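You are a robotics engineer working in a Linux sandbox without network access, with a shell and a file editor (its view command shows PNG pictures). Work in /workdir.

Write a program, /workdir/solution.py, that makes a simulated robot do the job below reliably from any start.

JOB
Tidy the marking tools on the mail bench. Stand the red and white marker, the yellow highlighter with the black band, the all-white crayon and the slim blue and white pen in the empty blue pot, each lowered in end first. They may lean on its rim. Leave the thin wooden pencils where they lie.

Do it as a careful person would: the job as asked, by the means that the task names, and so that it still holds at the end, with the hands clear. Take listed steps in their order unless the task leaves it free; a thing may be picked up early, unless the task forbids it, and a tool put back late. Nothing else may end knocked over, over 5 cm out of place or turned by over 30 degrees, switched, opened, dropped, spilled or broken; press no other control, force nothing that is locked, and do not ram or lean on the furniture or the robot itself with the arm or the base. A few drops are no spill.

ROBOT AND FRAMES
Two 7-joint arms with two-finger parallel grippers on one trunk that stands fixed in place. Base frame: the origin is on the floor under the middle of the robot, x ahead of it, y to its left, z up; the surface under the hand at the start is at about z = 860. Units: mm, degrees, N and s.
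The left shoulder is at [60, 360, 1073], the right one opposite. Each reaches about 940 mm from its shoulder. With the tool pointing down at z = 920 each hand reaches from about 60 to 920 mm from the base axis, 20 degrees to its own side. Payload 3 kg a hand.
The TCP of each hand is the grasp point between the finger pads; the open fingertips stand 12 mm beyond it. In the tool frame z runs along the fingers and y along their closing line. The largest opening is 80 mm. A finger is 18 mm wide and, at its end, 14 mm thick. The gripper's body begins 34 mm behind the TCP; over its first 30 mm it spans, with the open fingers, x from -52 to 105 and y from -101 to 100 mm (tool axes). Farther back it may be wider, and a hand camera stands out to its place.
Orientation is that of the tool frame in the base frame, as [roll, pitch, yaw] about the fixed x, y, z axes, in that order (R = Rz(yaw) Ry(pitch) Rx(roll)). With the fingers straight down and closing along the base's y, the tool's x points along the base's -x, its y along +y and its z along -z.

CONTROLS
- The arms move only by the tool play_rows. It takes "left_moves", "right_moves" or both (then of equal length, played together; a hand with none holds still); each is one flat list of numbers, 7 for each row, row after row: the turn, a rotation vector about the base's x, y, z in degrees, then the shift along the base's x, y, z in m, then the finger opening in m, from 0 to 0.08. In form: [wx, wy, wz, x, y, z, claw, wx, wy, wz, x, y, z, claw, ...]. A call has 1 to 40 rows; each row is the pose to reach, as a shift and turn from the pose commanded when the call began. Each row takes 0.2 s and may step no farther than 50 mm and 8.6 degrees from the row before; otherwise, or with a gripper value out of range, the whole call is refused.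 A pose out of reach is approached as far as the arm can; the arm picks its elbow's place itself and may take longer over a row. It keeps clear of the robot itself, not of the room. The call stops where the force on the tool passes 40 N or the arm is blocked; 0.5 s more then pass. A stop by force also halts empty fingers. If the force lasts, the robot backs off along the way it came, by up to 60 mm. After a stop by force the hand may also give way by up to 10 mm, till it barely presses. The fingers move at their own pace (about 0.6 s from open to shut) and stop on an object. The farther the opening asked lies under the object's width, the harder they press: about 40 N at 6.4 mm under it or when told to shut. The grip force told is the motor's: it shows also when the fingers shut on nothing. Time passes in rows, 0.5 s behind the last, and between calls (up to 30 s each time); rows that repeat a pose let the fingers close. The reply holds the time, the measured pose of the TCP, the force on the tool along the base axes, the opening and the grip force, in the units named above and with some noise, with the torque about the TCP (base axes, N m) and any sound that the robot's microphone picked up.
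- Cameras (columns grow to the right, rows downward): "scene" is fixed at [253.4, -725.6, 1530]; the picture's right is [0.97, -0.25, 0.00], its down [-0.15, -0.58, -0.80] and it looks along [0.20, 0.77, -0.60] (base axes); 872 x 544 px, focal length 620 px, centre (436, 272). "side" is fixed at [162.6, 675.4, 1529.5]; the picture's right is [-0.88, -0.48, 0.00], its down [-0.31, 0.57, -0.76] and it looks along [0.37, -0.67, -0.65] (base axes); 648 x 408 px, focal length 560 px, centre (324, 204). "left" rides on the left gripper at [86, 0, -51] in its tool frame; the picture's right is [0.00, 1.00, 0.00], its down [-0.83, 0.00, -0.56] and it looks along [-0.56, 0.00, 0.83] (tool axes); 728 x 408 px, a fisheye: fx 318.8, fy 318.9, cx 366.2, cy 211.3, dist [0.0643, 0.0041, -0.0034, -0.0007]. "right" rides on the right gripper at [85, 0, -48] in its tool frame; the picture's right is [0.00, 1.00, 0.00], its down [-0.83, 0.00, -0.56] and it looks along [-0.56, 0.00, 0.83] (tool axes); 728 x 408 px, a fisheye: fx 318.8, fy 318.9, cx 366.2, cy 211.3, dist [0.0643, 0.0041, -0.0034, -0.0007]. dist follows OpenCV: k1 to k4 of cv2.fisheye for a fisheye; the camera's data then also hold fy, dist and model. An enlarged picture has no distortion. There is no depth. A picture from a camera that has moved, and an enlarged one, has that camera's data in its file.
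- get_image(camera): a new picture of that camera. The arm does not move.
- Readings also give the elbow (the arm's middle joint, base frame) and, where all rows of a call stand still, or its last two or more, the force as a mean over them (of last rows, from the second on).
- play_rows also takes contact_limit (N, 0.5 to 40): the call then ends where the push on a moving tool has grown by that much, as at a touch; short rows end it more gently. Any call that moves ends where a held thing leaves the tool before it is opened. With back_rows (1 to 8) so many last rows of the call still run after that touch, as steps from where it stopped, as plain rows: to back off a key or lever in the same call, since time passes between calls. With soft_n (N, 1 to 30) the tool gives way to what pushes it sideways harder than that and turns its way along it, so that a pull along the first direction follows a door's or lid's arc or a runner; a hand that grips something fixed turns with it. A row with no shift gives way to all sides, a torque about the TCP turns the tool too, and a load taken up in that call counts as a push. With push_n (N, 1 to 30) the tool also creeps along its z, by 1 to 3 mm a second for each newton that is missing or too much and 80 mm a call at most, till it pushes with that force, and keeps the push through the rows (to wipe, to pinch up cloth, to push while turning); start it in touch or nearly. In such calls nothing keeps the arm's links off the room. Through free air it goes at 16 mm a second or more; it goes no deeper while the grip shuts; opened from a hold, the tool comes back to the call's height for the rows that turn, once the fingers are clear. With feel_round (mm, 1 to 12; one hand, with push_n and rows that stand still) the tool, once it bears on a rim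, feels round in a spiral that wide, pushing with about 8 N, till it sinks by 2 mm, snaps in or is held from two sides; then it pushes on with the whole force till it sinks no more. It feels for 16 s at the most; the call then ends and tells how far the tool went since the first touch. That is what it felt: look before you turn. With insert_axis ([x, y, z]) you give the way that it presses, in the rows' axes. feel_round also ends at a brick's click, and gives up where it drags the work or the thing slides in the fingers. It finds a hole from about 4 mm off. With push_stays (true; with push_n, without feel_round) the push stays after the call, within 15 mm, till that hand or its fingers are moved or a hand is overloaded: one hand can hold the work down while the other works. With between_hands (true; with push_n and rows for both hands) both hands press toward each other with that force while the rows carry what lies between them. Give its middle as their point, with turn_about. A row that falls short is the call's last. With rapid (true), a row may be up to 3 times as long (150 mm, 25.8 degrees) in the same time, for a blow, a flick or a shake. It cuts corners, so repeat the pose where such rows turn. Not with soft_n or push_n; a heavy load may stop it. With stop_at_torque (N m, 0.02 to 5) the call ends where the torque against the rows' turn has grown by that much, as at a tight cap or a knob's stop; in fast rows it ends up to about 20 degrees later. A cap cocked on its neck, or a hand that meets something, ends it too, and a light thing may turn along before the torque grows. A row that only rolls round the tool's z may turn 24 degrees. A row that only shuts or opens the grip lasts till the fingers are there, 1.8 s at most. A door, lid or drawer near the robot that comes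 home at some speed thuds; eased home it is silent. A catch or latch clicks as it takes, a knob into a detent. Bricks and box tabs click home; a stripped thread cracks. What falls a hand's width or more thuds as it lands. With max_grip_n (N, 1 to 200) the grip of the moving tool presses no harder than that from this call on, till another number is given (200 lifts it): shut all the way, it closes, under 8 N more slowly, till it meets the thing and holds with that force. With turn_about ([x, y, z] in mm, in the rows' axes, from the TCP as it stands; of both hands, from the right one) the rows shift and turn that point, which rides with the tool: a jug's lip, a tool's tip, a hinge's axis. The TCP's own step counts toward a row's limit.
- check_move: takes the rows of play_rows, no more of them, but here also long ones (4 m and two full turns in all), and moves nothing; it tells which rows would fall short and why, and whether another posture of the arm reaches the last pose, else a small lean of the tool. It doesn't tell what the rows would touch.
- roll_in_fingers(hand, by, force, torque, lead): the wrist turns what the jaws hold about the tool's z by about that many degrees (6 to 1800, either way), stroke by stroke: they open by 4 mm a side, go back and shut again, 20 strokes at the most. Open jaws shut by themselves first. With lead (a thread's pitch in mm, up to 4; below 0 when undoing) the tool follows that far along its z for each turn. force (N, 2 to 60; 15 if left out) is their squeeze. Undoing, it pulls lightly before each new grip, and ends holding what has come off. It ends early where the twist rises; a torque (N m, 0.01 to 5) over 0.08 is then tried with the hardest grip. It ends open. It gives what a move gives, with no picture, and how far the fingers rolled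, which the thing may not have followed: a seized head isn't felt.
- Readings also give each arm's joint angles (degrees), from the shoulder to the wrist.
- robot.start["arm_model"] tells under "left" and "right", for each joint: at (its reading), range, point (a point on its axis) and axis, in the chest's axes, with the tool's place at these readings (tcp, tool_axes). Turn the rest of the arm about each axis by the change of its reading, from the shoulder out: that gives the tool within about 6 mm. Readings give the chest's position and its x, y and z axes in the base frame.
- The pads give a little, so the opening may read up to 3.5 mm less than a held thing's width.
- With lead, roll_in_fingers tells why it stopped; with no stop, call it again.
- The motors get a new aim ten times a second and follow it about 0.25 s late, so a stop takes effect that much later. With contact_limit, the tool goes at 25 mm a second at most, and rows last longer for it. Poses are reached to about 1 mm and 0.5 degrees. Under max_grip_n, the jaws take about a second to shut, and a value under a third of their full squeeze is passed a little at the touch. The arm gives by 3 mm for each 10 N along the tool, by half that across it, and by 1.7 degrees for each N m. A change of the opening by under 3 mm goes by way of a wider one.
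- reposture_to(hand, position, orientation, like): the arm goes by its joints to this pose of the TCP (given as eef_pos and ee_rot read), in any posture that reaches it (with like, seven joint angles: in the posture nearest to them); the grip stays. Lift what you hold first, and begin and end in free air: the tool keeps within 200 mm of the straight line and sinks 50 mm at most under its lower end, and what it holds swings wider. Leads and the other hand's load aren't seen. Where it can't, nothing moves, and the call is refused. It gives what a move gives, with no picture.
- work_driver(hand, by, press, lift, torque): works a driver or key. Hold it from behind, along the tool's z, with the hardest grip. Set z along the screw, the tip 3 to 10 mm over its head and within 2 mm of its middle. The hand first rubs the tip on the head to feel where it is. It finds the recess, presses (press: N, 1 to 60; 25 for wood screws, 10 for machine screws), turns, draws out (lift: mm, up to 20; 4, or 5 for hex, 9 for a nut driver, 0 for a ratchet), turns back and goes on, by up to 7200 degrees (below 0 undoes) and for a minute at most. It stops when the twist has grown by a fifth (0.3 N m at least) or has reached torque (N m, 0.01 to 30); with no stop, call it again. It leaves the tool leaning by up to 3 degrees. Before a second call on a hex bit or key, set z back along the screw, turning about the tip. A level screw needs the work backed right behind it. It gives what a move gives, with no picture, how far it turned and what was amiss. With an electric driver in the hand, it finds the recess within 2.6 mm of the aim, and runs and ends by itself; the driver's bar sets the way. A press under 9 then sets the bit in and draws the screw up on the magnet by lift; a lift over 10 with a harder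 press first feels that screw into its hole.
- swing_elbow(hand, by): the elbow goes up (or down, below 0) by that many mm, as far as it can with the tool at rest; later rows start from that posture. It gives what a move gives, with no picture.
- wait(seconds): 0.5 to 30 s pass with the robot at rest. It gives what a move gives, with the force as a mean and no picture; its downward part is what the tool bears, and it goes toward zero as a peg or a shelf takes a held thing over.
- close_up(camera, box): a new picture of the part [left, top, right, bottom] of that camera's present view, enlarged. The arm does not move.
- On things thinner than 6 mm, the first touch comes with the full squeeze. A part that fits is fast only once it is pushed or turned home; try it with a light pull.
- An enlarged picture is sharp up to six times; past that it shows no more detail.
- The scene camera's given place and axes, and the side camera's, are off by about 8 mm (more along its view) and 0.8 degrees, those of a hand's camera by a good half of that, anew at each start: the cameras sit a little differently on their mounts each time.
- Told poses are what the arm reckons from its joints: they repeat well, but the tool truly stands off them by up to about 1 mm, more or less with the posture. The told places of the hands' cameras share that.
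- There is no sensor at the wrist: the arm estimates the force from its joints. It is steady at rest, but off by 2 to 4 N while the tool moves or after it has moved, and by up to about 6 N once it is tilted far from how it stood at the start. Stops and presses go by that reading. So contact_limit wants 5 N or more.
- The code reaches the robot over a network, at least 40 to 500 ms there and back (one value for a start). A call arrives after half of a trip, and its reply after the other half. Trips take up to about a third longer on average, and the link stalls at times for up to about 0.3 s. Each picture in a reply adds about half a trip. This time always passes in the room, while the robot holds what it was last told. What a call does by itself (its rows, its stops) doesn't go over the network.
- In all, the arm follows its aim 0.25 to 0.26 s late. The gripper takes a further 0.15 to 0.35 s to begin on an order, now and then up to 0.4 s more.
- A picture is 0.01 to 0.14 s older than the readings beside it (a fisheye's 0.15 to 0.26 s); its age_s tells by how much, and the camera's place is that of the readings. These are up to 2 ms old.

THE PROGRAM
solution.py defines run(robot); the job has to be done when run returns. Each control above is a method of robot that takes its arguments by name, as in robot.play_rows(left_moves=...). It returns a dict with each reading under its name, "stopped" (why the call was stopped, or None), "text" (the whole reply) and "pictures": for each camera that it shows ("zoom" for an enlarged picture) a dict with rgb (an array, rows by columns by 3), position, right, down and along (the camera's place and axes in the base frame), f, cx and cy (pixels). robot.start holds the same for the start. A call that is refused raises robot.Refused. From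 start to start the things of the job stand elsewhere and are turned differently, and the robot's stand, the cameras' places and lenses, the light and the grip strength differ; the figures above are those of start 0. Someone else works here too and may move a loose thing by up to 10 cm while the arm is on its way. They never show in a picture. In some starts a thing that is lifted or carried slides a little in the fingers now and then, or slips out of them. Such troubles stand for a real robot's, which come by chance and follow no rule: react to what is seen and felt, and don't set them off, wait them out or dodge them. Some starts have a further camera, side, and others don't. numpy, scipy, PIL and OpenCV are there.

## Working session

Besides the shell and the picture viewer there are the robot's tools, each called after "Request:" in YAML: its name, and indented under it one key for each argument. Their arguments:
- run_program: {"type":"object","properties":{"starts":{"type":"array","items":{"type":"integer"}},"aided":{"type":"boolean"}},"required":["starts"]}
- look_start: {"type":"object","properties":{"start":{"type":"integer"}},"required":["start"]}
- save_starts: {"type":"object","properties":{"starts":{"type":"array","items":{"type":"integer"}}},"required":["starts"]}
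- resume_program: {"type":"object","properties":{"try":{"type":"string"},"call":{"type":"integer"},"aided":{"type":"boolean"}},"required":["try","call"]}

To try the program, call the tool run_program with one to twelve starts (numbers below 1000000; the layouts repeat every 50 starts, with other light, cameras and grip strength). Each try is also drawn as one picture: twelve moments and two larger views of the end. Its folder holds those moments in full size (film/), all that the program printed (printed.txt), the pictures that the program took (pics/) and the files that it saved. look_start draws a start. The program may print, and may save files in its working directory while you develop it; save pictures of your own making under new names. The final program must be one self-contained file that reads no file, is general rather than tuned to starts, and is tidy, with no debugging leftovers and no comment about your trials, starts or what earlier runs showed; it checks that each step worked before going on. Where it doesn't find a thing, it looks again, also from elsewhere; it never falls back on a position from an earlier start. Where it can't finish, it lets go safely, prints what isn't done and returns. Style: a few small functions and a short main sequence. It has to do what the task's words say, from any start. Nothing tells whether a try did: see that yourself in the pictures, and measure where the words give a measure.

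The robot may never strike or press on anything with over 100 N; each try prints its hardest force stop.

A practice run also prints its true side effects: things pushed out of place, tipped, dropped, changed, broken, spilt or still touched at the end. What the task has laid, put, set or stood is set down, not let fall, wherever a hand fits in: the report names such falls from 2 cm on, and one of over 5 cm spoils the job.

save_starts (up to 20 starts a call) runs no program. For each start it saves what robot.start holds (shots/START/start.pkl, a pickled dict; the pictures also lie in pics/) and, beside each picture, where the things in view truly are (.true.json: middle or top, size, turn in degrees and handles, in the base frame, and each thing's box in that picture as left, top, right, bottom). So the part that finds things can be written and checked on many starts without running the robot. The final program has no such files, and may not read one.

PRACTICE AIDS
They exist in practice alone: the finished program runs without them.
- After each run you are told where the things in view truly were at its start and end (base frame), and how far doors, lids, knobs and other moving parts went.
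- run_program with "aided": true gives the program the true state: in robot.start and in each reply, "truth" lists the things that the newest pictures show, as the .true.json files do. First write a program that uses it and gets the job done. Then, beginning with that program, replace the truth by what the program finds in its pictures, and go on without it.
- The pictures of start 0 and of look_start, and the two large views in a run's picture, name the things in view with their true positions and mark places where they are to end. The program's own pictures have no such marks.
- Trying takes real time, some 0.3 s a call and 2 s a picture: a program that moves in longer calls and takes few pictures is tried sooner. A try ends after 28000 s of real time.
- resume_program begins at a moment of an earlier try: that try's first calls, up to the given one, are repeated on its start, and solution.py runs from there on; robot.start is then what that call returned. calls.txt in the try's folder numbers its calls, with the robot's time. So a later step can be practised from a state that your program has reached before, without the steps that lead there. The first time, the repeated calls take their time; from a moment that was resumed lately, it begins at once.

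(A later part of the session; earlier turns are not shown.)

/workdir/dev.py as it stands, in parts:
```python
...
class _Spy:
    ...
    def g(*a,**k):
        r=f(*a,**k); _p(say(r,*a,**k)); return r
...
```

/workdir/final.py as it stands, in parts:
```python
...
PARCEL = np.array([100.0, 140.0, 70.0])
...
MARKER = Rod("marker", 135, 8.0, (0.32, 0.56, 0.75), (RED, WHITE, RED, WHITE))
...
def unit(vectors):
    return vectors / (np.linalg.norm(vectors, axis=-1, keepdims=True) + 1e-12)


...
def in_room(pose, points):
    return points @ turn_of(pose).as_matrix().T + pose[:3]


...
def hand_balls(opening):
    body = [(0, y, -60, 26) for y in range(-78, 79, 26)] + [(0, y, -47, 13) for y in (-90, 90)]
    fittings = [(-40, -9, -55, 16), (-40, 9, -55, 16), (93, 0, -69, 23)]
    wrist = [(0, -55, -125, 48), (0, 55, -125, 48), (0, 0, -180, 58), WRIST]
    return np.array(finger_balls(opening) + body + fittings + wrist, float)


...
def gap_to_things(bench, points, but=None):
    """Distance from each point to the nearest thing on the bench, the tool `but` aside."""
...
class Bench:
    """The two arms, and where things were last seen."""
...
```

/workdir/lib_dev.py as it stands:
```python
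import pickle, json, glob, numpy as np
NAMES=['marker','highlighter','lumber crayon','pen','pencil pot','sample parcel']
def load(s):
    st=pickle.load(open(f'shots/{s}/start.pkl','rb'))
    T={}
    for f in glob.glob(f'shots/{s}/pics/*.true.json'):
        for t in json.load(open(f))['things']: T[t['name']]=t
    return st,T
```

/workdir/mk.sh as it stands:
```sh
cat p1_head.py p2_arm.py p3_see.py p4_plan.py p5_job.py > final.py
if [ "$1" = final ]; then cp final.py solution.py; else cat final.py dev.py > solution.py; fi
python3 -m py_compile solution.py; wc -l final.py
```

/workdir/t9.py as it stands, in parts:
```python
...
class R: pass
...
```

```bash
cd /workdir && grep "standing marker" runs/018_start137/trace.txt | cut -c1-160; grep "stop: " runs/018_start137/trace.txt | head -0; cat > t30.py <<'E'
from t9 import *
st,T=load(1); r=R(); r.start=st
b=Bench(r); half=PARCEL*[.5,.5,1]
def rep(pose,opening):
    balls=hand_balls(opening); c=in_room(pose,balls[:,:3]); g=gap_to_things(b,c)-balls[:,3]
    for i in np.argsort(g)[:3]: print('  ',balls[i],c[i],g[i])
mid=np.array([550,-330,860.]); b.obstacles=np.array([(mid-half,mid+half)]); b.pot=np.array([301,-25,860.])
for z in 900.6,876: rep(np.array([423.9,-441.9,z,179.8,-36.9,218.8]),33)
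mid=np.array([600,-280,860.]); b.obstacles=np.array([(mid-half,mid+half)]); b.pot=np.array([437,-131,860.])
l=[x for x in open('runs/018_start137/trace.txt') if 'standing marker' in x][0]
le=np.array(l.split('[')[-1].strip(']\n').split(),float); foot=np.r_[b.pot[:2]+le[:2],865]; top=foot+135*unit(np.r_[b.pot[:2]+le[2:4],950]-foot); b.standing={MARKER:np.array([top,foot])}; print(top)
for z in 888.8,876: rep(np.array([411.5,-274,z,179.4,-20,222.3]),33)
E
OMP_NUM_THREADS=1 python3 t30.py; ls runs/018_start137/film runs/018_start122/film
```

```text
[76 191s]   standing marker 0.28 at [ 444.  -133.6  926.8] err [-1.   1.4  1.8] [-20.7  14.5  20.5  -9.5   4.5   1. ]
[125 321s]   standing marker 0.28 at [ 444.2 -133.9  927. ] err [-0.8  1.1  2. ] [-20.3  13.8  20.6  -9.5   4.6   1. ]
[166 421s]   standing marker 0.25 at [ 444.5 -134.4  926.5] err [-0.5  0.6  1.5] [-19.8  13.6  21.  -10.4   4.1   1. ]
[204 504s]   standing marker 0.25 at [ 444.3 -134.   926.4] err [-0.7  1.   1.4] [-20.1  13.8  20.8  -9.7   3.8   1. ]
[242 598s]   standing marker 0.26 at [ 445.2 -133.   926.5] err [-0.8  1.   1.5] [-18.9  14.4  21.5  -8.6   3.8   1. ]
   [-40.  -9. -55.  16.] [ 480.31 -408.34  920.54] 5.383350918147215
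   [-40.   9. -55.  16.] [ 469.06 -394.29  920.59] 14.939407472359562
   [  0. -26. -60.  26.] [ 468.36 -439.79  948.51] 28.100573167659924
   [-40.  -9. -55.  16.] [ 480.31 -408.34  895.94] 5.383350918147215
   [   0.  -55. -125.   48.] [ 517.04 -438.15  975.81] 11.611046735724166
   [-40.   9. -55.  16.] [ 469.06 -394.29  895.99] 14.939407472359562
[ 473.37 -149.74  982.74]
   [   0.   55. -125.   48.] [ 407.13 -205.39 1006.8 ] 23.09586885305083
   [  0.  78. -60.  26.] [ 374.81 -202.78  945.95] 32.96919634407938
   [  0.  52. -60.  26.] [ 392.24 -222.07  945.69] 39.4740865818287
   [   0.   55. -125.   48.] [ 407.13 -205.39  994.  ] 13.698963121223755
   [  0.  78. -60.  26.] [ 374.81 -202.78  933.15] 32.96919634407938
   [  0.  52. -60.  26.] [ 392.24 -222.07  932.89] 39.4740865818287
runs/018_start122/film:
00_0s.png
01_40s.png
02_95s.png
03_135s.png
04_174s.png
05_249s.png
06_327s.png
07_462s.png
08_572s.png
09_809s.png
10_950s.png
11_1098s.png

runs/018_start137/film:
00_0s.png
01_25s.png
02_48s.png
03_101s.png
04_131s.png
05_171s.png
06_213s.png
07_266s.png
08_337s.png
09_420s.png
10_492s.png
11_598s.png
```

```bash
cd /workdir && sh mk.sh final && awk 'length>120' solution.py; cmp final.py solution.py; python3 -m pyflakes solution.py 2>/dev/null; diff sol_v2_12of12.py solution.py
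```

```text
848 final.py
434,435c434,436
< def find_held(views, tool, pose, grip):
<     """The grip on a tool that may have slid and turned between the pads, or None."""
---
> def find_held(shots, tool, grip):
>     """The grip on a tool that may have slid and turned between the pads, or None.
>     Each shot is a view and the pose that the hand had in it."""
440c441,442
<         return rod_score(views, tool, in_room(pose, grips(slips))) - np.abs(slips) @ [0.002, 0.01, 0.002, 0.001]
---
>         edges = np.mean([rod_score([view], tool, in_room(pose, grips(slips))) for view, pose in shots], axis=0)
>         return edges - np.abs(slips) @ [0.002, 0.01, 0.002, 0.001]
502c504
<     return seen is not None and np.linalg.norm(np.cross(seen - pot, unit(pot - view.eye))) > 10
---
>     return seen is not None and np.linalg.norm(seen - pot) > 10
629a632
>         lift = lift_pose(bench, tool, grasp)
633c636
<             options.append((merit, arm, [raised(grasp), grasp, raised(grasp), over, down], tilt, inset))
---
>             options.append((merit, arm, [raised(grasp), grasp, lift, over, down], tilt, inset))
643c646,647
<         route = [raised(grasp), grasp, raised(grasp), raised(shifted(grasp, shift)), shifted(grasp, shift)]
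---
>         down = shifted(grasp, shift)
>         route = [raised(grasp), grasp, lift_pose(bench, tool, grasp), raised(down), down]
654a659,666
> def plan_show(bench, arm, over):
>     """The poses in which to show the held tool, `over` last. In one the other hand sees it from the side,
>     since a swing along the line of sight would not show."""
>     turned = [over + [0, 0, 0, 0, 0, turn] for turn in (-60, -30, 30, 60)]
>     plan = best_route(bench, [(20 * abs(heading(pose[5])[0]), arm, [pose, over]) for pose in turned])
>     return plan[1] if plan else [over]
> 
> 
769c781,786
<     if not arm.move(over) or not arm.holds(tool):
---
>     shots = []
>     for pose in plan_show(bench, arm, over):
>         if not arm.move(pose) or not arm.holds(tool):
>             return None
>         shots.append((bench.watch(arm), arm.pose))
>     if pot_has_moved(shots[-1][0], bench.pot):
771,772c788
<     views = arm.look(), bench.watch(arm)
<     return None if pot_has_moved(views[1], bench.pot) else find_held(views, tool, arm.pose, grip)
---
>     return find_held([*shots, (arm.look(), arm.pose)], tool, grip)
```

Request:
run_program:
  starts: [44,45,46,47,48,49,202,317,425,533,641,758]

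```text
start 44: the program ran to its end; ended at 484 s after 193 calls; force stops 0; side effects: none; picture: runs/019_start44/film.png
truly, at the start (base frame, mm): marker middle [310.0, -95.0, 868.0], turned -113.0 degrees; pencil pot middle [361.0, 36.0, 905.0], turned -9.0 degrees; highlighter middle [490.0, -325.0, 867.0], turned 115.0 degrees; lumber crayon middle [524.0, 218.0, 867.0], turned 115.0 degrees; pen middle [491.0, 97.0, 864.0], turned -41.0 degrees; hole punch lever middle [878.0, 230.0, 1051.0], turned to -0.0 degrees (shut 0.0, open 36.0); sample parcel middle [600.0, -330.0, 895.0], turned -88.0 degrees; sign in a laminating pouch middle [620.0, 185.0, 860.0], turned 178.0 degrees; postal scale tare key middle [679.0, -385.0, 888.0], slid to -0.0 (shut 0.0, open 3.0); sign in a laminating pouch middle [620.0, 325.0, 861.0], turned -179.0 degrees; heavy stapler lever middle [858.0, 23.0, 1043.0], turned to -0.0 degrees (shut 0.0, open 24.0); postal scale middle [772.0, -330.0, 882.0], turned -90.0 degrees; postage meter clear key middle [819.0, -487.0, 978.0], slid to -0.0 (shut 0.0, open 3.0); postage meter seven key middle [846.0, -487.0, 978.0], slid to -0.0 (shut 0.0, open 3.0); postage meter zero key middle [819.0, -514.0, 978.0], slid to -0.0 (shut 0.0, open 3.0); laminator power switch middle [824.0, 480.0, 952.0], turned to -12.0 degrees (shut -12.0, open 12.0)
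truly, at the end (base frame, mm): marker middle [344.0, 26.0, 932.0], turned -92.0 degrees; pencil pot middle [361.0, 36.0, 905.0], turned -9.0 degrees; highlighter middle [373.0, 21.0, 932.0], turned -34.0 degrees; lumber crayon middle [380.0, 45.0, 921.0], turned 54.0 degrees; pen middle [340.0, 40.0, 930.0], turned -149.0 degrees; bid middle [425.0, 670.0, 862.0], turned -176.0 degrees; sample parcel middle [600.0, -330.0, 895.0], turned -88.0 degrees; sealed letter middle [607.0, -623.0, 870.0], turned -88.0 degrees; sealed letter middle [607.0, -619.0, 866.0], turned -90.0 degrees
truly, parts that move: hole punch lever turns from 0 (shut) to 36 (open) degrees: -0 at the start, -0 to -0 on the way, -0 at the end; postal scale tare key slides from 0 (shut) to 3 (open) mm: -0 at the start, -0 to -0 on the way, -0 at the end; heavy stapler lever turns from 0 (shut) to 24 (open) degrees: -0 at the start, -0 to -0 on the way, -0 at the end; postage meter clear key slides from 0 (shut) to 3 (open) mm: -0 at the start, -0 to -0 on the way, -0 at the end; postage meter seven key slides from 0 (shut) to 3 (open) mm: -0 at the start, -0 to -0 on the way, -0 at the end; postage meter zero key slides from 0 (shut) to 3 (open) mm: -0 at the start, -0 to -0 on the way, -0 at the end; laminator power switch turns from -12 (shut) to 12 (open) degrees: -12 at the start, -12 to -12 on the way, -12 at the end; staple driver slides from -1 (shut) to 13 (open) mm: 0 at the start, 0 to 0 on the way, 0 at the end

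start 45: the program ran to its end; ended at 438 s after 192 calls; force stops 0; side effects: none; picture: runs/019_start45/film.png
truly, at the start (base frame, mm): marker middle [491.0, 34.0, 868.0], turned 172.0 degrees; pencil pot middle [483.0, -45.0, 905.0], turned -89.0 degrees; highlighter middle [429.0, -286.0, 867.0], turned 163.0 degrees; lumber crayon middle [383.0, -118.0, 867.0], turned 58.0 degrees; pen middle [366.0, 208.0, 864.0], turned -79.0 degrees; hole punch lever middle [878.0, 230.0, 1051.0], turned to -0.0 degrees (shut 0.0, open 36.0); sample parcel middle [600.0, -330.0, 895.0], turned -88.0 degrees; heavy stapler lever middle [858.0, 23.0, 1043.0], turned to -0.0 degrees (shut 0.0, open 24.0); sign in a laminating pouch middle [620.0, 185.0, 860.0], turned 178.0 degrees; postal scale tare key middle [679.0, -385.0, 888.0], slid to -0.0 (shut 0.0, open 3.0); sign in a laminating pouch middle [620.0, 325.0, 861.0], turned -179.0 degrees
truly, at the end (base frame, mm): marker middle [473.0, -60.0, 931.0], turned -75.0 degrees; pencil pot middle [483.0, -45.0, 905.0], turned -89.0 degrees; highlighter middle [495.0, -57.0, 931.0], turned 4.0 degrees; lumber crayon middle [506.0, -35.0, 921.0], turned 125.0 degrees; pen middle [478.0, -44.0, 930.0], turned -69.0 degrees; bid middle [425.0, 670.0, 862.0], turned -176.0 degrees; sample parcel middle [600.0, -330.0, 895.0], turned -88.0 degrees; sealed letter middle [607.0, -623.0, 870.0], turned -88.0 degrees
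truly, parts that move: hole punch lever turns from 0 (shut) to 36 (open) degrees: -0 at the start, -0 to -0 on the way, -0 at the end; heavy stapler lever turns from 0 (shut) to 24 (open) degrees: -0 at the start, -0 to -0 on the way, -0 at the end; postal scale tare key slides from 0 (shut) to 3 (open) mm: -0 at the start, -0 to -0 on the way, -0 at the end; laminator power switch turns from -12 (shut) to 12 (open) degrees: -12 at the start, -12 to -12 on the way, -12 at the end; staple driver slides from -1 (shut) to 13 (open) mm: 0 at the start, 0 to 0 on the way, 0 at the end; combs drawer slides from 0 (shut) to 368 (open) mm: 0 at the start, 0 to 0 on the way, 0 at the end; punch pins slides from -1 (shut) to 14 (open) mm: 0 at the start, 0 to 0 on the way, 0 at the end; postage meter clear key slides from 0 (shut) to 3 (open) mm: -0 at the start, -0 to -0 on the way, -0 at the end

start 46: the program ran to its end; ended at 594 s after 247 calls; force stops 0; side effects: none; picture: runs/019_start46/film.png
truly, at the start (base frame, mm): marker middle [531.0, -177.0, 868.0], turned 138.0 degrees; pencil pot middle [748.0, -175.0, 905.0], turned -112.0 degrees; highlighter middle [560.0, -27.0, 867.0], turned 34.0 degrees; lumber crayon middle [564.0, 85.0, 867.0], turned 10.0 degrees; pen middle [558.0, 231.0, 864.0], turned -49.0 degrees
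truly, at the end (base frame, mm): marker middle [743.0, -194.0, 932.0], turned 179.0 degrees; pencil pot middle [748.0, -175.0, 905.0], turned -112.0 degrees; highlighter middle [744.0, -167.0, 926.0], turned 127.0 degrees; lumber crayon middle [758.0, -161.0, 922.0], turned 172.0 degrees; pen middle [723.0, -178.0, 931.0], turned 6.0 degrees
truly, parts that move: postal scale tare key slides from 0 (shut) to 3 (open) mm: -0 at the start, -0 to -0 on the way, -0 at the end; heavy stapler lever turns from 0 (shut) to 24 (open) degrees: -0 at the start, -0 to -0 on the way, -0 at the end; postage meter clear key slides from 0 (shut) to 3 (open) mm: -0 at the start, -0 to -0 on the way, -0 at the end; combs drawer slides from 0 (shut) to 368 (open) mm: 0 at the start, 0 to 0 on the way, 0 at the end; staples drawer slides from 0 (shut) to 368 (open) mm: 0 at the start, 0 to 0 on the way, 0 at the end; staple driver slides from -1 (shut) to 13 (open) mm: 0 at the start, 0 to 0 on the way, 0 at the end; postage meter seven key slides from 0 (shut) to 3 (open) mm: -0 at the start, -0 to -0 on the way, -0 at the end; postage meter zero key slides from 0 (shut) to 3 (open) mm: -0 at the start, -0 to -0 on the way, -0 at the end

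start 47: the program ran to its end; ended at 1778 s after 755 calls; force stops 0; side effects: none; picture: runs/019_start47/film.png
truly, at the start (base frame, mm): marker middle [371.0, -357.0, 868.0], turned 101.0 degrees; pencil pot middle [433.0, -13.0, 905.0], turned -36.0 degrees; highlighter middle [429.0, -400.0, 867.0], turned -104.0 degrees; lumber crayon middle [395.0, 244.0, 867.0], turned 0.0 degrees; pen middle [281.0, 240.0, 864.0], turned -60.0 degrees; sample parcel middle [550.0, -280.0, 895.0], turned -88.0 degrees; postage meter clear key middle [769.0, -437.0, 978.0], slid to -0.0 (shut 0.0, open 3.0); postal scale tare key middle [629.0, -335.0, 888.0], slid to -0.0 (shut 0.0, open 3.0); postage meter zero key middle [769.0, -464.0, 978.0], slid to -0.0 (shut 0.0, open 3.0); postage meter seven key middle [796.0, -437.0, 978.0], slid to -0.0 (shut 0.0, open 3.0); postage meter enter key middle [769.0, -491.0, 978.0], slid to -0.0 (shut 0.0, open 3.0); postage meter eight key middle [796.0, -464.0, 978.0], slid to -0.0 (shut 0.0, open 3.0); heavy stapler lever middle [808.0, 73.0, 1043.0], turned to -0.0 degrees (shut 0.0, open 24.0); postage meter nine key middle [796.0, -491.0, 978.0], slid to -0.0 (shut 0.0, open 3.0); postage meter four key middle [823.0, -437.0, 978.0], slid to -0.0 (shut 0.0, open 3.0); postage meter power switch middle [758.0, -555.0, 979.0], turned to 12.0 degrees (shut -12.0, open 12.0)
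truly, at the end (base frame, mm): marker middle [418.0, -25.0, 932.0], turned -78.0 degrees; pencil pot middle [433.0, -13.0, 905.0], turned -36.0 degrees; highlighter middle [471.0, -259.0, 866.0], turned -91.0 degrees; lumber crayon middle [447.0, 1.0, 921.0], turned 80.0 degrees; pen middle [412.0, -12.0, 929.0], turned -132.0 degrees; sealed letter middle [557.0, -573.0, 870.0], turned -88.0 degrees; sealed letter middle [557.0, -569.0, 866.0], turned -90.0 degrees; sealed letter middle [557.0, -565.0, 862.0], turned -92.0 degrees; sample parcel middle [550.0, -280.0, 895.0], turned -88.0 degrees; sign in a laminating pouch middle [570.0, 375.0, 861.0], turned -179.0 degrees; contract middle [375.0, -710.0, 862.0], turned 177.0 degrees; postal scale tare key middle [629.0, -335.0, 888.0], slid to -0.0 (shut 0.0, open 3.0); postage meter power switch middle [758.0, -555.0, 979.0], turned to 12.0 degrees (shut -12.0, open 12.0); bid middle [375.0, 720.0, 862.0], turned -176.0 degrees
truly, parts that move: postage meter clear key slides from 0 (shut) to 3 (open) mm: -0 at the start, -0 to -0 on the way, -0 at the end; postal scale tare key slides from 0 (shut) to 3 (open) mm: -0 at the start, -0 to -0 on the way, -0 at the end; postage meter zero key slides from 0 (shut) to 3 (open) mm: -0 at the start, -0 to -0 on the way, -0 at the end; postage meter seven key slides from 0 (shut) to 3 (open) mm: -0 at the start, -0 to -0 on the way, -0 at the end; postage meter enter key slides from 0 (shut) to 3 (open) mm: -0 at the start, -0 to -0 on the way, -0 at the end; postage meter eight key slides from 0 (shut) to 3 (open) mm: -0 at the start, -0 to -0 on the way, -0 at the end; heavy stapler lever turns from 0 (shut) to 24 (open) degrees: -0 at the start, -0 to -0 on the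 way, -0 at the end; postage meter nine key slides from 0 (shut) to 3 (open) mm: -0 at the start, -0 to -0 on the way, -0 at the end
Not done: not seen standing in the pot: highlighter

start 48: the program ran to its end; ended at 802 s after 306 calls; force stops 0; side effects: none; picture: runs/019_start48/film.png
truly, at the start (base frame, mm): marker middle [351.0, -162.0, 868.0], turned 165.0 degrees; pencil pot middle [480.0, 220.0, 905.0], turned 71.0 degrees; highlighter middle [348.0, -417.0, 867.0], turned 50.0 degrees; lumber crayon middle [364.0, 199.0, 867.0], turned -26.0 degrees; pen middle [350.0, 275.0, 864.0], turned 17.0 degrees; sign in a laminating pouch middle [620.0, 235.0, 860.0], turned 178.0 degrees; sample parcel middle [600.0, -280.0, 895.0], turned -88.0 degrees; sign in a laminating pouch middle [620.0, 375.0, 861.0], turned -179.0 degrees; hole punch lever middle [878.0, 280.0, 1051.0], turned to -0.0 degrees (shut 0.0, open 36.0); postal scale tare key middle [679.0, -335.0, 888.0], slid to -0.0 (shut 0.0, open 3.0); heavy stapler lever middle [858.0, 73.0, 1043.0], turned to -0.0 degrees (shut 0.0, open 24.0)
truly, at the end (base frame, mm): marker middle [482.0, 204.0, 931.0], turned -33.0 degrees; pencil pot middle [480.0, 221.0, 905.0], turned 71.0 degrees; highlighter middle [501.0, 223.0, 931.0], turned 23.0 degrees; lumber crayon middle [467.0, 220.0, 919.0], turned 71.0 degrees; pen middle [457.0, 231.0, 931.0], turned -8.0 degrees; bid middle [425.0, 720.0, 862.0], turned -176.0 degrees; sealed letter middle [607.0, -573.0, 870.0], turned -88.0 degrees; sealed letter middle [607.0, -569.0, 866.0], turned -90.0 degrees; sealed letter middle [607.0, -565.0, 862.0], turned -92.0 degrees; contract middle [425.0, -710.0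, 862.0], turned 177.0 degrees; sample parcel middle [600.0, -280.0, 895.0], turned -88.0 degrees
truly, parts that move: hole punch lever turns from 0 (shut) to 36 (open) degrees: -0 at the start, -0 to -0 on the way, -0 at the end; postal scale tare key slides from 0 (shut) to 3 (open) mm: -0 at the start, -0 to -0 on the way, -0 at the end; heavy stapler lever turns from 0 (shut) to 24 (open) degrees: -0 at the start, -0 to -0 on the way, -0 at the end; laminator power switch turns from -12 (shut) to 12 (open) degrees: -12 at the start, -12 to -12 on the way, -12 at the end; laminator front upper roller turns from 0 (shut) to 360 (open) degrees: 0 at the start, 0 to 0 on the way, 0 at the end; staple driver slides from -1 (shut) to 13 (open) mm: 0 at the start, 0 to 0 on the way, 0 at the end; combs drawer slides from 0 (shut) to 368 (open) mm: 0 at the start, 0 to 0 on the way, 0 at the end; postage meter clear key slides from 0 (shut) to 3 (open) mm: -0 at the start, -0 to -0 on the way, -0 at the end

start 49: the program ran to its end; ended at 556 s after 244 calls; force stops 0; side effects: none; picture: runs/019_start49/film.png
truly, at the start (base frame, mm): marker middle [805.0, -17.0, 868.0], turned -61.0 degrees; pencil pot middle [652.0, -41.0, 905.0], turned -128.0 degrees; highlighter middle [615.0, -346.0, 867.0], turned -57.0 degrees; lumber crayon middle [749.0, 234.0, 867.0], turned 33.0 degrees; pen middle [642.0, 171.0, 864.0], turned -173.0 degrees; sample parcel middle [850.0, -180.0, 895.0], turned -88.0 degrees
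truly, at the end (base frame, mm): marker middle [655.0, -33.0, 926.0], turned -117.0 degrees; pencil pot middle [652.0, -41.0, 905.0], turned -128.0 degrees; highlighter middle [667.0, -55.0, 931.0], turned 49.0 degrees; lumber crayon middle [634.0, -28.0, 921.0], turned -120.0 degrees; pen middle [627.0, -49.0, 931.0], turned 155.0 degrees
truly, parts that move: postal scale tare key slides from 0 (shut) to 3 (open) mm: -0 at the start, -0 to -0 on the way, -0 at the end; combs drawer slides from 0 (shut) to 368 (open) mm: 0 at the start, 0 to 0 on the way, 0 at the end; heavy stapler lever turns from 0 (shut) to 24 (open) degrees: -0 at the start, -0 to -0 on the way, -0 at the end; staple driver slides from -1 (shut) to 13 (open) mm: 0 at the start, 0 to 0 on the way, 0 at the end; staples drawer slides from 0 (shut) to 368 (open) mm: 0 at the start, 0 to 0 on the way, 0 at the end; envelope cupboard left door turns from 0 (shut) to 105 (open) degrees: 0 at the start, 0 to 0 on the way, 0 at the end

start 202: the program ran to its end; ended at 430 s after 194 calls; force stops 0; side effects: none; picture: runs/019_start202/film.png
truly, at the start (base frame, mm): marker middle [300.0, -8.0, 868.0], turned -92.0 degrees; pencil pot middle [529.0, 31.0, 905.0], turned -110.0 degrees; highlighter middle [490.0, -246.0, 867.0], turned -119.0 degrees; lumber crayon middle [346.0, -32.0, 867.0], turned 75.0 degrees; pen middle [420.0, 169.0, 864.0], turned 6.0 degrees; sample parcel middle [600.0, -280.0, 895.0], turned -88.0 degrees; postal scale tare key middle [679.0, -335.0, 888.0], slid to -0.0 (shut 0.0, open 3.0); sign in a laminating pouch middle [620.0, 235.0, 860.0], turned 178.0 degrees; postal scale middle [772.0, -280.0, 882.0], turned -90.0 degrees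; hole punch lever middle [878.0, 280.0, 1051.0], turned to -0.0 degrees (shut 0.0, open 36.0); sign in a laminating pouch middle [620.0, 375.0, 861.0], turned -179.0 degrees; postage meter clear key middle [819.0, -437.0, 978.0], slid to -0.0 (shut 0.0, open 3.0); heavy stapler lever middle [858.0, 73.0, 1043.0], turned to -0.0 degrees (shut 0.0, open 24.0); postage meter zero key middle [819.0, -464.0, 978.0], slid to -0.0 (shut 0.0, open 3.0)
truly, at the end (base frame, mm): marker middle [509.0, 30.0, 931.0], turned 107.0 degrees; pencil pot middle [529.0, 31.0, 905.0], turned -110.0 degrees; highlighter middle [546.0, 20.0, 931.0], turned -26.0 degrees; lumber crayon middle [544.0, 45.0, 921.0], turned 140.0 degrees; pen middle [523.0, 53.0, 931.0], turned 91.0 degrees; sealed letter middle [607.0, -573.0, 870.0], turned -88.0 degrees; sealed letter middle [607.0, -569.0, 866.0], turned -90.0 degrees; sealed letter middle [607.0, -565.0, 862.0], turned -92.0 degrees; contract middle [425.0, -710.0, 862.0], turned 177.0 degrees; sample parcel middle [600.0, -280.0, 895.0], turned -88.0 degrees; bid middle [425.0, 720.0, 862.0], turned -176.0 degrees
truly, parts that move: postal scale tare key slides from 0 (shut) to 3 (open) mm: -0 at the start, -0 to -0 on the way, -0 at the end; hole punch lever turns from 0 (shut) to 36 (open) degrees: -0 at the start, -0 to -0 on the way, -0 at the end; postage meter clear key slides from 0 (shut) to 3 (open) mm: -0 at the start, -0 to -0 on the way, -0 at the end; heavy stapler lever turns from 0 (shut) to 24 (open) degrees: -0 at the start, -0 to -0 on the way, -0 at the end; postage meter zero key slides from 0 (shut) to 3 (open) mm: -0 at the start, -0 to -0 on the way, -0 at the end; laminator power switch turns from -12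 (shut) to 12 (open) degrees: -12 at the start, -12 to -12 on the way, -12 at the end; laminator front upper roller turns from 0 (shut) to 360 (open) degrees: 0 at the start, 0 to 0 on the way, 0 at the end; staple driver slides from -1 (shut) to 13 (open) mm: 0 at the start, 0 to 0 on the way, 0 at the end

start 317: the program ran to its end; ended at 472 s after 194 calls; force stops 0; side effects: none; picture: runs/019_start317/film.png
truly, at the start (base frame, mm): marker middle [360.0, -90.0, 868.0], turned 29.0 degrees; pencil pot middle [426.0, 34.0, 905.0], turned -88.0 degrees; highlighter middle [365.0, -332.0, 867.0], turned 113.0 degrees; lumber crayon middle [436.0, 142.0, 867.0], turned 179.0 degrees; pen middle [328.0, 452.0, 864.0], turned 126.0 degrees; heavy stapler lever middle [808.0, 73.0, 1043.0], turned to -0.0 degrees (shut 0.0, open 24.0); sample parcel middle [550.0, -280.0, 895.0], turned -88.0 degrees; postal scale tare key middle [629.0, -335.0, 888.0], slid to -0.0 (shut 0.0, open 3.0); postal scale middle [722.0, -280.0, 882.0], turned -90.0 degrees; hole punch lever middle [828.0, 280.0, 1051.0], turned to -0.0 degrees (shut 0.0, open 36.0); staple driver middle [841.0, 73.0, 937.0], slid to 0.0 (shut -1.0, open 13.0); heavy stapler middle [787.0, -15.0, 915.0], turned -90.0 degrees; postage meter clear key middle [769.0, -437.0, 978.0], slid to -0.0 (shut 0.0, open 3.0); sign in a laminating pouch middle [570.0, 235.0, 860.0], turned 178.0 degrees; postage meter seven key middle [796.0, -437.0, 978.0], slid to -0.0 (shut 0.0, open 3.0); sign in a laminating pouch middle [570.0, 375.0, 861.0], turned -179.0 degrees
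truly, at the end (base frame, mm): marker middle [407.0, 36.0, 932.0], turned -91.0 degrees; pencil pot middle [426.0, 34.0, 905.0], turned -88.0 degrees; highlighter middle [416.0, 21.0, 929.0], turned 28.0 degrees; lumber crayon middle [433.0, 51.0, 921.0], turned 135.0 degrees; pen middle [416.0, 56.0, 931.0], turned -80.0 degrees; sealed letter middle [557.0, -573.0, 870.0], turned -88.0 degrees; sealed letter middle [557.0, -569.0, 866.0], turned -90.0 degrees; sealed letter middle [557.0, -565.0, 862.0], turned -92.0 degrees; sample parcel middle [550.0, -280.0, 895.0], turned -88.0 degrees; sign in a laminating pouch middle [570.0, 375.0, 861.0], turned -179.0 degrees; contract middle [375.0, -710.0, 862.0], turned 177.0 degrees; postal scale tare key middle [629.0, -335.0, 888.0], slid to -0.0 (shut 0.0, open 3.0); postage meter power switch middle [758.0, -555.0, 979.0], turned to 12.0 degrees (shut -12.0, open 12.0); bid middle [375.0, 720.0, 862.0], turned -176.0 degrees
truly, parts that move: heavy stapler lever turns from 0 (shut) to 24 (open) degrees: -0 at the start, -0 to -0 on the way, -0 at the end; postal scale tare key slides from 0 (shut) to 3 (open) mm: -0 at the start, -0 to -0 on the way, -0 at the end; hole punch lever turns from 0 (shut) to 36 (open) degrees: -0 at the start, -0 to -0 on the way, -0 at the end; staple driver slides from -1 (shut) to 13 (open) mm: 0 at the start, 0 to 0 on the way, 0 at the end; postage meter clear key slides from 0 (shut) to 3 (open) mm: -0 at the start, -0 to -0 on the way, -0 at the end; postage meter seven key slides from 0 (shut) to 3 (open) mm: -0 at the start, -0 to -0 on the way, -0 at the end; postage meter power switch turns from -12 (shut) to 12 (open) degrees: 12 at the start, 12 to 12 on the way, 12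 at the end; laminator power switch turns from -12 (shut) to 12 (open) degrees: -12 at the start, -12 to -12 on the way, -12 at the end

start 425: the program ran to its end; ended at 561 s after 244 calls; force stops 0; side effects: none; picture: runs/019_start425/film.png
truly, at the start (base frame, mm): marker middle [478.0, -89.0, 868.0], turned -1.0 degrees; pencil pot middle [266.0, 26.0, 905.0], turned 9.0 degrees; highlighter middle [391.0, -238.0, 867.0], turned -152.0 degrees; lumber crayon middle [444.0, 296.0, 867.0], turned 129.0 degrees; pen middle [305.0, 147.0, 864.0], turned 78.0 degrees; hole punch lever middle [828.0, 280.0, 1051.0], turned to -0.0 degrees (shut 0.0, open 36.0); sample parcel middle [550.0, -280.0, 895.0], turned -88.0 degrees; postal scale tare key middle [629.0, -335.0, 888.0], slid to -0.0 (shut 0.0, open 3.0); sign in a laminating pouch middle [570.0, 235.0, 860.0], turned 178.0 degrees; sign in a laminating pouch middle [570.0, 375.0, 861.0], turned -179.0 degrees; heavy stapler lever middle [808.0, 73.0, 1043.0], turned to -0.0 degrees (shut 0.0, open 24.0); postal scale middle [722.0, -280.0, 882.0], turned -90.0 degrees; postage meter clear key middle [769.0, -437.0, 978.0], slid to -0.0 (shut 0.0, open 3.0); laminator power switch middle [774.0, 530.0, 952.0], turned to -12.0 degrees (shut -12.0, open 12.0); postage meter zero key middle [769.0, -464.0, 978.0], slid to -0.0 (shut 0.0, open 3.0); postage meter seven key middle [796.0, -437.0, 978.0], slid to -0.0 (shut 0.0, open 3.0)
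truly, at the end (base frame, mm): marker middle [271.0, 11.0, 930.0], turned 142.0 degrees; pencil pot middle [266.0, 26.0, 905.0], turned 9.0 degrees; highlighter middle [284.0, 36.0, 932.0], turned -4.0 degrees; lumber crayon middle [268.0, 44.0, 922.0], turned 154.0 degrees; pen middle [249.0, 15.0, 927.0], turned -87.0 degrees; sealed letter middle [557.0, -573.0, 870.0], turned -88.0 degrees; sealed letter middle [557.0, -569.0, 866.0], turned -90.0 degrees; sealed letter middle [557.0, -565.0, 862.0], turned -92.0 degrees; sample parcel middle [550.0, -280.0, 895.0], turned -88.0 degrees; sign in a laminating pouch middle [570.0, 375.0, 861.0], turned -179.0 degrees; contract middle [375.0, -710.0, 862.0], turned 177.0 degrees; postal scale tare key middle [629.0, -335.0, 888.0], slid to -0.0 (shut 0.0, open 3.0); postage meter power switch middle [758.0, -555.0, 979.0], turned to 12.0 degrees (shut -12.0, open 12.0); bid middle [375.0, 720.0, 862.0], turned -176.0 degrees
truly, parts that move: hole punch lever turns from 0 (shut) to 36 (open) degrees: -0 at the start, -0 to -0 on the way, -0 at the end; postal scale tare key slides from 0 (shut) to 3 (open) mm: -0 at the start, -0 to -0 on the way, -0 at the end; heavy stapler lever turns from 0 (shut) to 24 (open) degrees: -0 at the start, -0 to -0 on the way, -0 at the end; postage meter clear key slides from 0 (shut) to 3 (open) mm: -0 at the start, -0 to -0 on the way, -0 at the end; laminator power switch turns from -12 (shut) to 12 (open) degrees: -12 at the start, -12 to -12 on the way, -12 at the end; postage meter zero key slides from 0 (shut) to 3 (open) mm: -0 at the start, -0 to -0 on the way, -0 at the end; postage meter seven key slides from 0 (shut) to 3 (open) mm: -0 at the start, -0 to -0 on the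 way, -0 at the end; postage meter power switch turns from -12 (shut) to 12 (open) degrees: 12 at the start, 12 to 12 on the way, 12 at the end

start 533: the program ran to its end; ended at 460 s after 193 calls; force stops 0; side effects: none; picture: runs/019_start533/film.png
truly, at the start (base frame, mm): marker middle [389.0, -276.0, 868.0], turned 146.0 degrees; pencil pot middle [405.0, 43.0, 905.0], turned -96.0 degrees; highlighter middle [555.0, -131.0, 867.0], turned -53.0 degrees; lumber crayon middle [518.0, 42.0, 867.0], turned 14.0 degrees; pen middle [481.0, 403.0, 864.0], turned -90.0 degrees; sample parcel middle [650.0, -280.0, 895.0], turned -88.0 degrees; postal scale tare key middle [729.0, -335.0, 888.0], slid to -0.0 (shut 0.0, open 3.0); postal scale middle [822.0, -280.0, 882.0], turned -90.0 degrees; hole punch lever middle [928.0, 280.0, 1051.0], turned to -0.0 degrees (shut 0.0, open 36.0); postage meter clear key middle [869.0, -437.0, 978.0], slid to -0.0 (shut 0.0, open 3.0); heavy stapler lever middle [908.0, 73.0, 1043.0], turned to -0.0 degrees (shut 0.0, open 24.0); sign in a laminating pouch middle [670.0, 235.0, 860.0], turned 178.0 degrees; postage meter zero key middle [869.0, -464.0, 978.0], slid to -0.0 (shut 0.0, open 3.0); postage meter seven key middle [896.0, -437.0, 978.0], slid to -0.0 (shut 0.0, open 3.0); postage meter eight key middle [896.0, -464.0, 978.0], slid to -0.0 (shut 0.0, open 3.0); postage meter enter key middle [869.0, -491.0, 978.0], slid to -0.0 (shut 0.0, open 3.0)
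truly, at the end (base frame, mm): marker middle [388.0, 31.0, 932.0], turned 102.0 degrees; pencil pot middle [405.0, 43.0, 905.0], turned -96.0 degrees; highlighter middle [417.0, 28.0, 931.0], turned 146.0 degrees; lumber crayon middle [397.0, 52.0, 919.0], turned -180.0 degrees; pen middle [401.0, 68.0, 932.0], turned 171.0 degrees; contract middle [475.0, -710.0, 862.0], turned 177.0 degrees
truly, parts that move: postal scale tare key slides from 0 (shut) to 3 (open) mm: -0 at the start, -0 to -0 on the way, -0 at the end; hole punch lever turns from 0 (shut) to 36 (open) degrees: -0 at the start, -0 to -0 on the way, -0 at the end; postage meter clear key slides from 0 (shut) to 3 (open) mm: -0 at the start, -0 to -0 on the way, -0 at the end; heavy stapler lever turns from 0 (shut) to 24 (open) degrees: -0 at the start, -0 to -0 on the way, -0 at the end; postage meter zero key slides from 0 (shut) to 3 (open) mm: -0 at the start, -0 to -0 on the way, -0 at the end; postage meter seven key slides from 0 (shut) to 3 (open) mm: -0 at the start, -0 to -0 on the way, -0 at the end; postage meter eight key slides from 0 (shut) to 3 (open) mm: -0 at the start, -0 to -0 on the way, -0 at the end; postage meter enter key slides from 0 (shut) to 3 (open) mm: -0 at the start, -0 to -0 on the way, -0 at the end

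start 641: the program ran to its end; ended at 482 s after 221 calls; force stops 0; side effects: none; picture: runs/019_start641/film.png
truly, at the start (base frame, mm): marker middle [632.0, -105.0, 868.0], turned 172.0 degrees; pencil pot middle [428.0, 90.0, 905.0], turned -112.0 degrees; highlighter middle [431.0, -320.0, 867.0], turned 137.0 degrees; lumber crayon middle [624.0, 115.0, 867.0], turned 62.0 degrees; pen middle [537.0, 227.0, 864.0], turned -114.0 degrees; sign in a laminating pouch middle [720.0, 285.0, 860.0], turned 178.0 degrees; sample parcel middle [700.0, -230.0, 895.0], turned -88.0 degrees; heavy stapler lever middle [958.0, 123.0, 1043.0], turned to -0.0 degrees (shut 0.0, open 24.0); sign in a laminating pouch middle [720.0, 425.0, 861.0], turned -179.0 degrees; hole punch lever middle [978.0, 330.0, 1051.0], turned to -0.0 degrees (shut 0.0, open 36.0); postal scale tare key middle [779.0, -285.0, 888.0], slid to -0.0 (shut 0.0, open 3.0)
truly, at the end (base frame, mm): marker middle [411.0, 79.0, 932.0], turned -80.0 degrees; pencil pot middle [428.0, 90.0, 905.0], turned -112.0 degrees; highlighter middle [446.0, 89.0, 930.0], turned -167.0 degrees; lumber crayon middle [421.0, 101.0, 921.0], turned -85.0 degrees; pen middle [422.0, 113.0, 931.0], turned -21.0 degrees; contract middle [525.0, -660.0, 862.0], turned 177.0 degrees
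truly, parts that move: heavy stapler lever turns from 0 (shut) to 24 (open) degrees: -0 at the start, -0 to -0 on the way, -0 at the end; hole punch lever turns from 0 (shut) to 36 (open) degrees: -0 at the start, -0 to -0 on the way, -0 at the end; postal scale tare key slides from 0 (shut) to 3 (open) mm: -0 at the start, -0 to -0 on the way, -0 at the end; combs drawer slides from 0 (shut) to 368 (open) mm: 0 at the start, 0 to 0 on the way, 0 at the end; postage meter clear key slides from 0 (shut) to 3 (open) mm: -0 at the start, -0 to -0 on the way, -0 at the end; postage meter zero key slides from 0 (shut) to 3 (open) mm: -0 at the start, -0 to -0 on the way, -0 at the end; postage meter enter key slides from 0 (shut) to 3 (open) mm: -0 at the start, -0 to -0 on the way, -0 at the end; postage meter power switch turns from -12 (shut) to 12 (open) degrees: 12 at the start, 12 to 12 on the way, 12 at the end

start 758: the program ran to its end; ended at 472 s after 191 calls; force stops 0; side effects: none; picture: runs/019_start758/film.png
truly, at the start (base frame, mm): marker middle [359.0, -179.0, 868.0], turned -149.0 degrees; pencil pot middle [533.0, -109.0, 905.0], turned -9.0 degrees; highlighter middle [474.0, -438.0, 867.0], turned -63.0 degrees; lumber crayon middle [509.0, 186.0, 867.0], turned -116.0 degrees; pen middle [371.0, 315.0, 864.0], turned 174.0 degrees; sample parcel middle [600.0, -330.0, 895.0], turned -88.0 degrees; postal scale tare key middle [679.0, -385.0, 888.0], slid to -0.0 (shut 0.0, open 3.0); postal scale middle [772.0, -330.0, 882.0], turned -90.0 degrees; postage meter clear key middle [819.0, -487.0, 978.0], slid to -0.0 (shut 0.0, open 3.0); postage meter zero key middle [819.0, -514.0, 978.0], slid to -0.0 (shut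 0.0, open 3.0); postage meter seven key middle [846.0, -487.0, 978.0], slid to -0.0 (shut 0.0, open 3.0); sign in a laminating pouch middle [620.0, 185.0, 860.0], turned 178.0 degrees; postage meter enter key middle [819.0, -541.0, 978.0], slid to -0.0 (shut 0.0, open 3.0); postage meter eight key middle [846.0, -514.0, 978.0], slid to -0.0 (shut 0.0, open 3.0)
truly, at the end (base frame, mm): marker middle [513.0, -110.0, 931.0], turned -162.0 degrees; pencil pot middle [533.0, -109.0, 905.0], turned -9.0 degrees; highlighter middle [546.0, -125.0, 931.0], turned -174.0 degrees; lumber crayon middle [542.0, -100.0, 921.0], turned 76.0 degrees; pen middle [524.0, -89.0, 931.0], turned -74.0 degrees; bid middle [425.0, 670.0, 862.0], turned -176.0 degrees; sample parcel middle [600.0, -330.0, 895.0], turned -88.0 degrees; sealed letter middle [607.0, -623.0, 870.0], turned -88.0 degrees; sealed letter middle [607.0, -619.0, 866.0], turned -90.0 degrees
truly, parts that move: postal scale tare key slides from 0 (shut) to 3 (open) mm: -0 at the start, -0 to -0 on the way, -0 at the end; postage meter clear key slides from 0 (shut) to 3 (open) mm: -0 at the start, -0 to -0 on the way, -0 at the end; postage meter zero key slides from 0 (shut) to 3 (open) mm: -0 at the start, -0 to -0 on the way, -0 at the end; postage meter seven key slides from 0 (shut) to 3 (open) mm: -0 at the start, -0 to -0 on the way, -0 at the end; postage meter enter key slides from 0 (shut) to 3 (open) mm: -0 at the start, -0 to -0 on the way, -0 at the end; postage meter eight key slides from 0 (shut) to 3 (open) mm: -0 at the start, -0 to -0 on the way, -0 at the end; hole punch lever turns from 0 (shut) to 36 (open) degrees: -0 at the start, -0 to -0 on the way, -0 at the end; heavy stapler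 lever turns from 0 (shut) to 24 (open) degrees: -0 at the start, -0 to -0 on the way, -0 at the end
```

View /workdir/runs/019_start47/film.png

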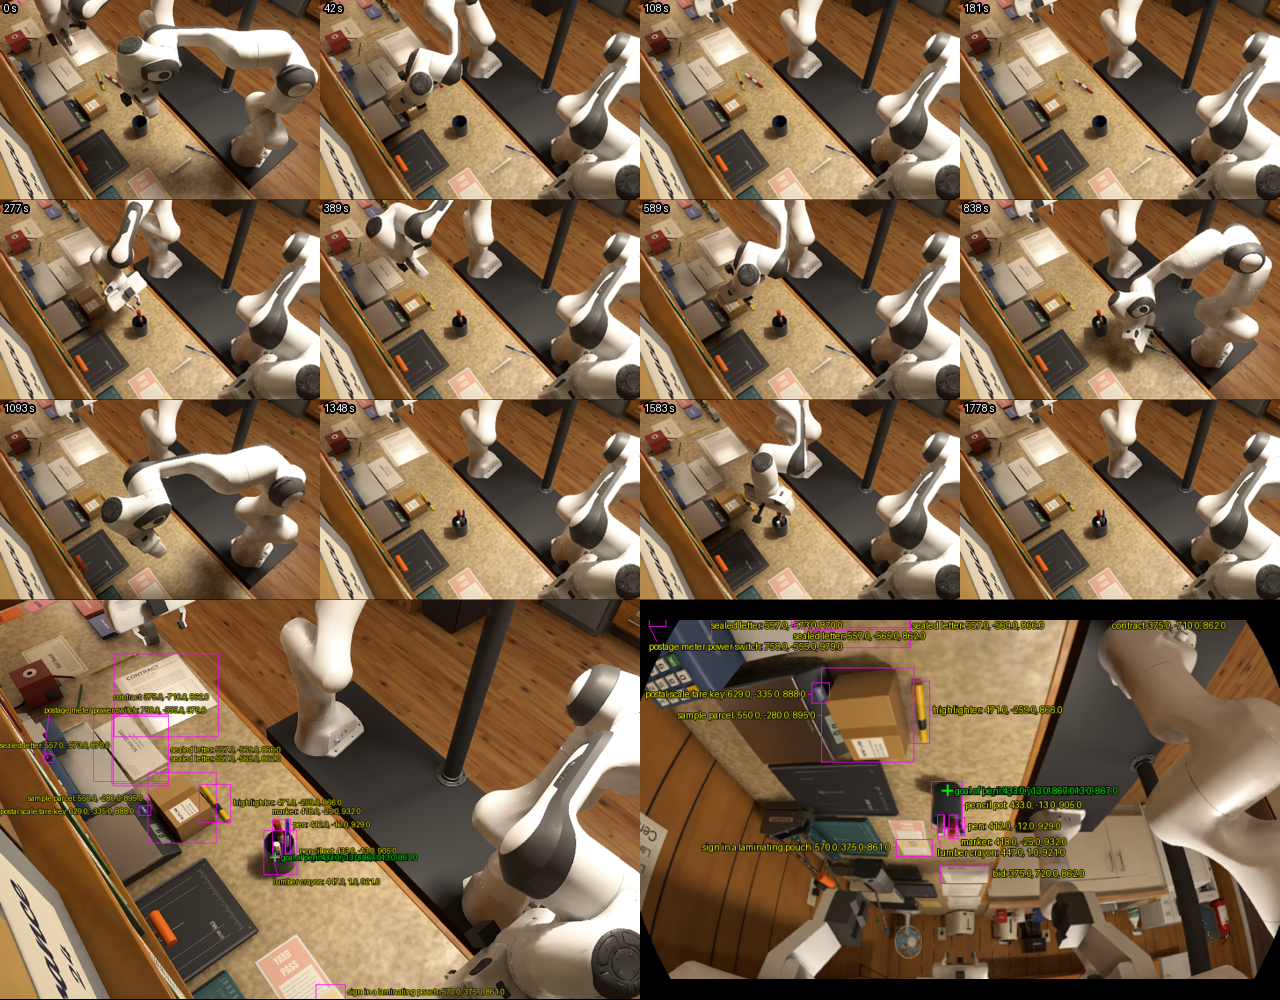

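```bash
cd /workdir; cp solution.py sol_v3_11of12.py; cat seq.py; python3 seq.py runs/019_start4[6-9] runs/019_start425 runs/019_start641 | cut -c1-900; cat replay.py
```

```text
import sys,re
for d in sys.argv[1:]:
    s=''.join({'play_rows':'p','get_image':'g','close_up':'z','check_move':'c','reposture_to':'r'}[l.split()[3]] for l in open(d+'/calls.txt') if l[0].isdigit())
    s=re.sub('p+','p',s); s=re.sub('c+','c',s)
    s=s.replace('prpgpgpgpgprpgpgpgpgpr',' SURVEY ').replace('pzpzpzpzpr',' pot ').replace('cpzgpgpgpcpgzcpzpr',' OK ')
    print(d[5:],re.sub(' +',' ',s).replace('OK pot','OK').replace('SURVEY pot','S'))
019_start46  S cpzgpgpgpcpzpzgcpzpr pot cpzgpgpgpcpzpzgcpzpr pot cpzgpgpgpcpzpzgcpzpr pot cpzgpgpr S cpzgpgpgpcpzpzgcpzpr pot 
019_start47  S cpzgpgpr S cpzgpgpgpcpzpzgcpzpr pot cpzgpgpgpcprpr S S S S cpzgpgpgpcpzpzgcpzpr pot cpzgpgpgpcpzpzgcpzpr pot S S S S S S S S S S 
019_start48  S cpzgpgpgpr S cpzgpgpgpr S cpzgpgpgpcpzpzgcpzpr pot cpzgpgpgpcpzpzgcpzpr pot cpzgpgpgpcpzpzgcpzpr pot cpzgpgpgpcpzpzgcpzpr pot 
019_start49  S cpzgpgpgpcpzpzgcpzpr pot cpzgpgpgpcpzpzgcpzpr pot cpzgpgpgpr S cpzgpgpgpcpzpzgcpzpr pot cpzgpgpgpcpzpzgcpzpr pot 
019_start425  S cpzgpgpgpr S cpzgpgpgpcpzpzgcpzpr pot cpzgpgpgpcpzpzgcpzpr pot cpzgpgpgpcpzpzgcpzpr pot cpzgpgpgpcpzpzgcpzpr pot 
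019_start641  S cpzgpgpgpcpzpzgcpzpr pot cpzgpgpgpcpzpzgcpzpr pot cpzgpgpgpcpzpzgcpr pot cpzpzgcpzpr pot cpzgpgpgpcpzpzgcpzpr pot 
from off import *
import _all
np.set_printoptions(precision=0,suppress=True)
cl=_all.climb; S={}
def climb2(score,seeds,spread,enough):
    b=cl(score,seeds,spread,-9); S['s']=round(float(score(b[None])[0]),2); return b
_all.climb=climb2
CT=np.c_[[0,1,0],unit(np.array([-.83,0,-.56])),unit(np.array([-.56,0,.83]))]
def view(arms,f,w):
    p=json.load(open(f[:-4]+'.json')); p['rgb']=cv2.imread(f)[...,::-1].copy(); a=arms['left' in f and 0 or int('right' in f)]
    Rt=Rot.from_matrix(np.c_[p['right'],p['down'],p['along']]@CT.T); a.pose=np.r_[p['position']-Rt.apply([85.5,0,-49.5]),Rt.as_euler('xyz',degrees=True)]; a.width=w
    v=View(a,p); v.pose=a.pose; v.file=f; return v
IM=[]; CASES=[]
if __name__=='__main__':
  for d in sys.argv[1:]:
    print('==',d); arms=[FakeArm('left'),FakeArm('right')]
    fs=sorted(f for f in glob.glob(d+'/pics/*.png') if not os.path.basename(f).startswith('000_'))
    s=''.join({'play_rows':'p','get_image':'g','close_up':'z','check_move':'c','reposture_to':'r'}[l.split()[3]] for l in open(d+'/calls.txt') if l[0].isdigit())
    first=True; prev=None
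    for m in re.finditer(r'(?P<S>r(p+g){4}p+r(p+g){4})|(?P<P>cp+zg(p+g){0,2})(?P<T>p*)(?=(?P<N>[cr]*p*.))',s):
        k=sum(c in 'gz' for c in s[:m.start()])
        if m['S']:
            V=[view(arms,f,80) for f in fs[k:k+8]]
            if first: calibrate(arms,V); first=False; todo=list(TOOLS)
            pot=find_pot(V); L={}; o=[]
            for t in todo: L[t]=find_lying(V,t,pot,0); o.append('%s %s %s'%(t.name[:3],S['s'],L[t].mean(0)[:2]))
            print(' survey',' | '.join(o))
        else:
            n=m['P'].count('g'); v=view(arms,fs[k+1],33); t=min(todo,key=lambda t:np.linalg.norm((np.linspace(*L[t],9)-v.pose[:3])[:,:2],axis=1).min()); e=L[t]; o=[]
            if m['N'].endswith('g') and m['N'][0]=='c': todo.remove(t); continue
            for f in fs[k+1:k+1+n]:
                seen=find_lying([view(arms,f,2*t.radius+18)],t,pot,0,near=e); o.append('%s %s/%.1f'%(os.path.basename(f)[:-4],S['s'],np.linalg.norm(seen-e,axis=1).max())); IM.append(draw(view(arms,f,2*t.radius+18),[(t,seen),(MARKER if t is not CRAYON else CRAYON,e)][:1])) if np.linalg.norm(seen-e,axis=1).max()>6 else 0; CASES.append((d,f,t.name,e,pot,[np.r_[a.mount_error,a.bench_colour] for a in arms])); e=seen
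            print('   FAIL',t.name,o,m['T'],m['N'],flush=True)
  sheet([cv2.resize(i,(640,359)) for i in IM],2); pickle.dump(CASES,open('/tmp/cases.pkl','wb'))
```

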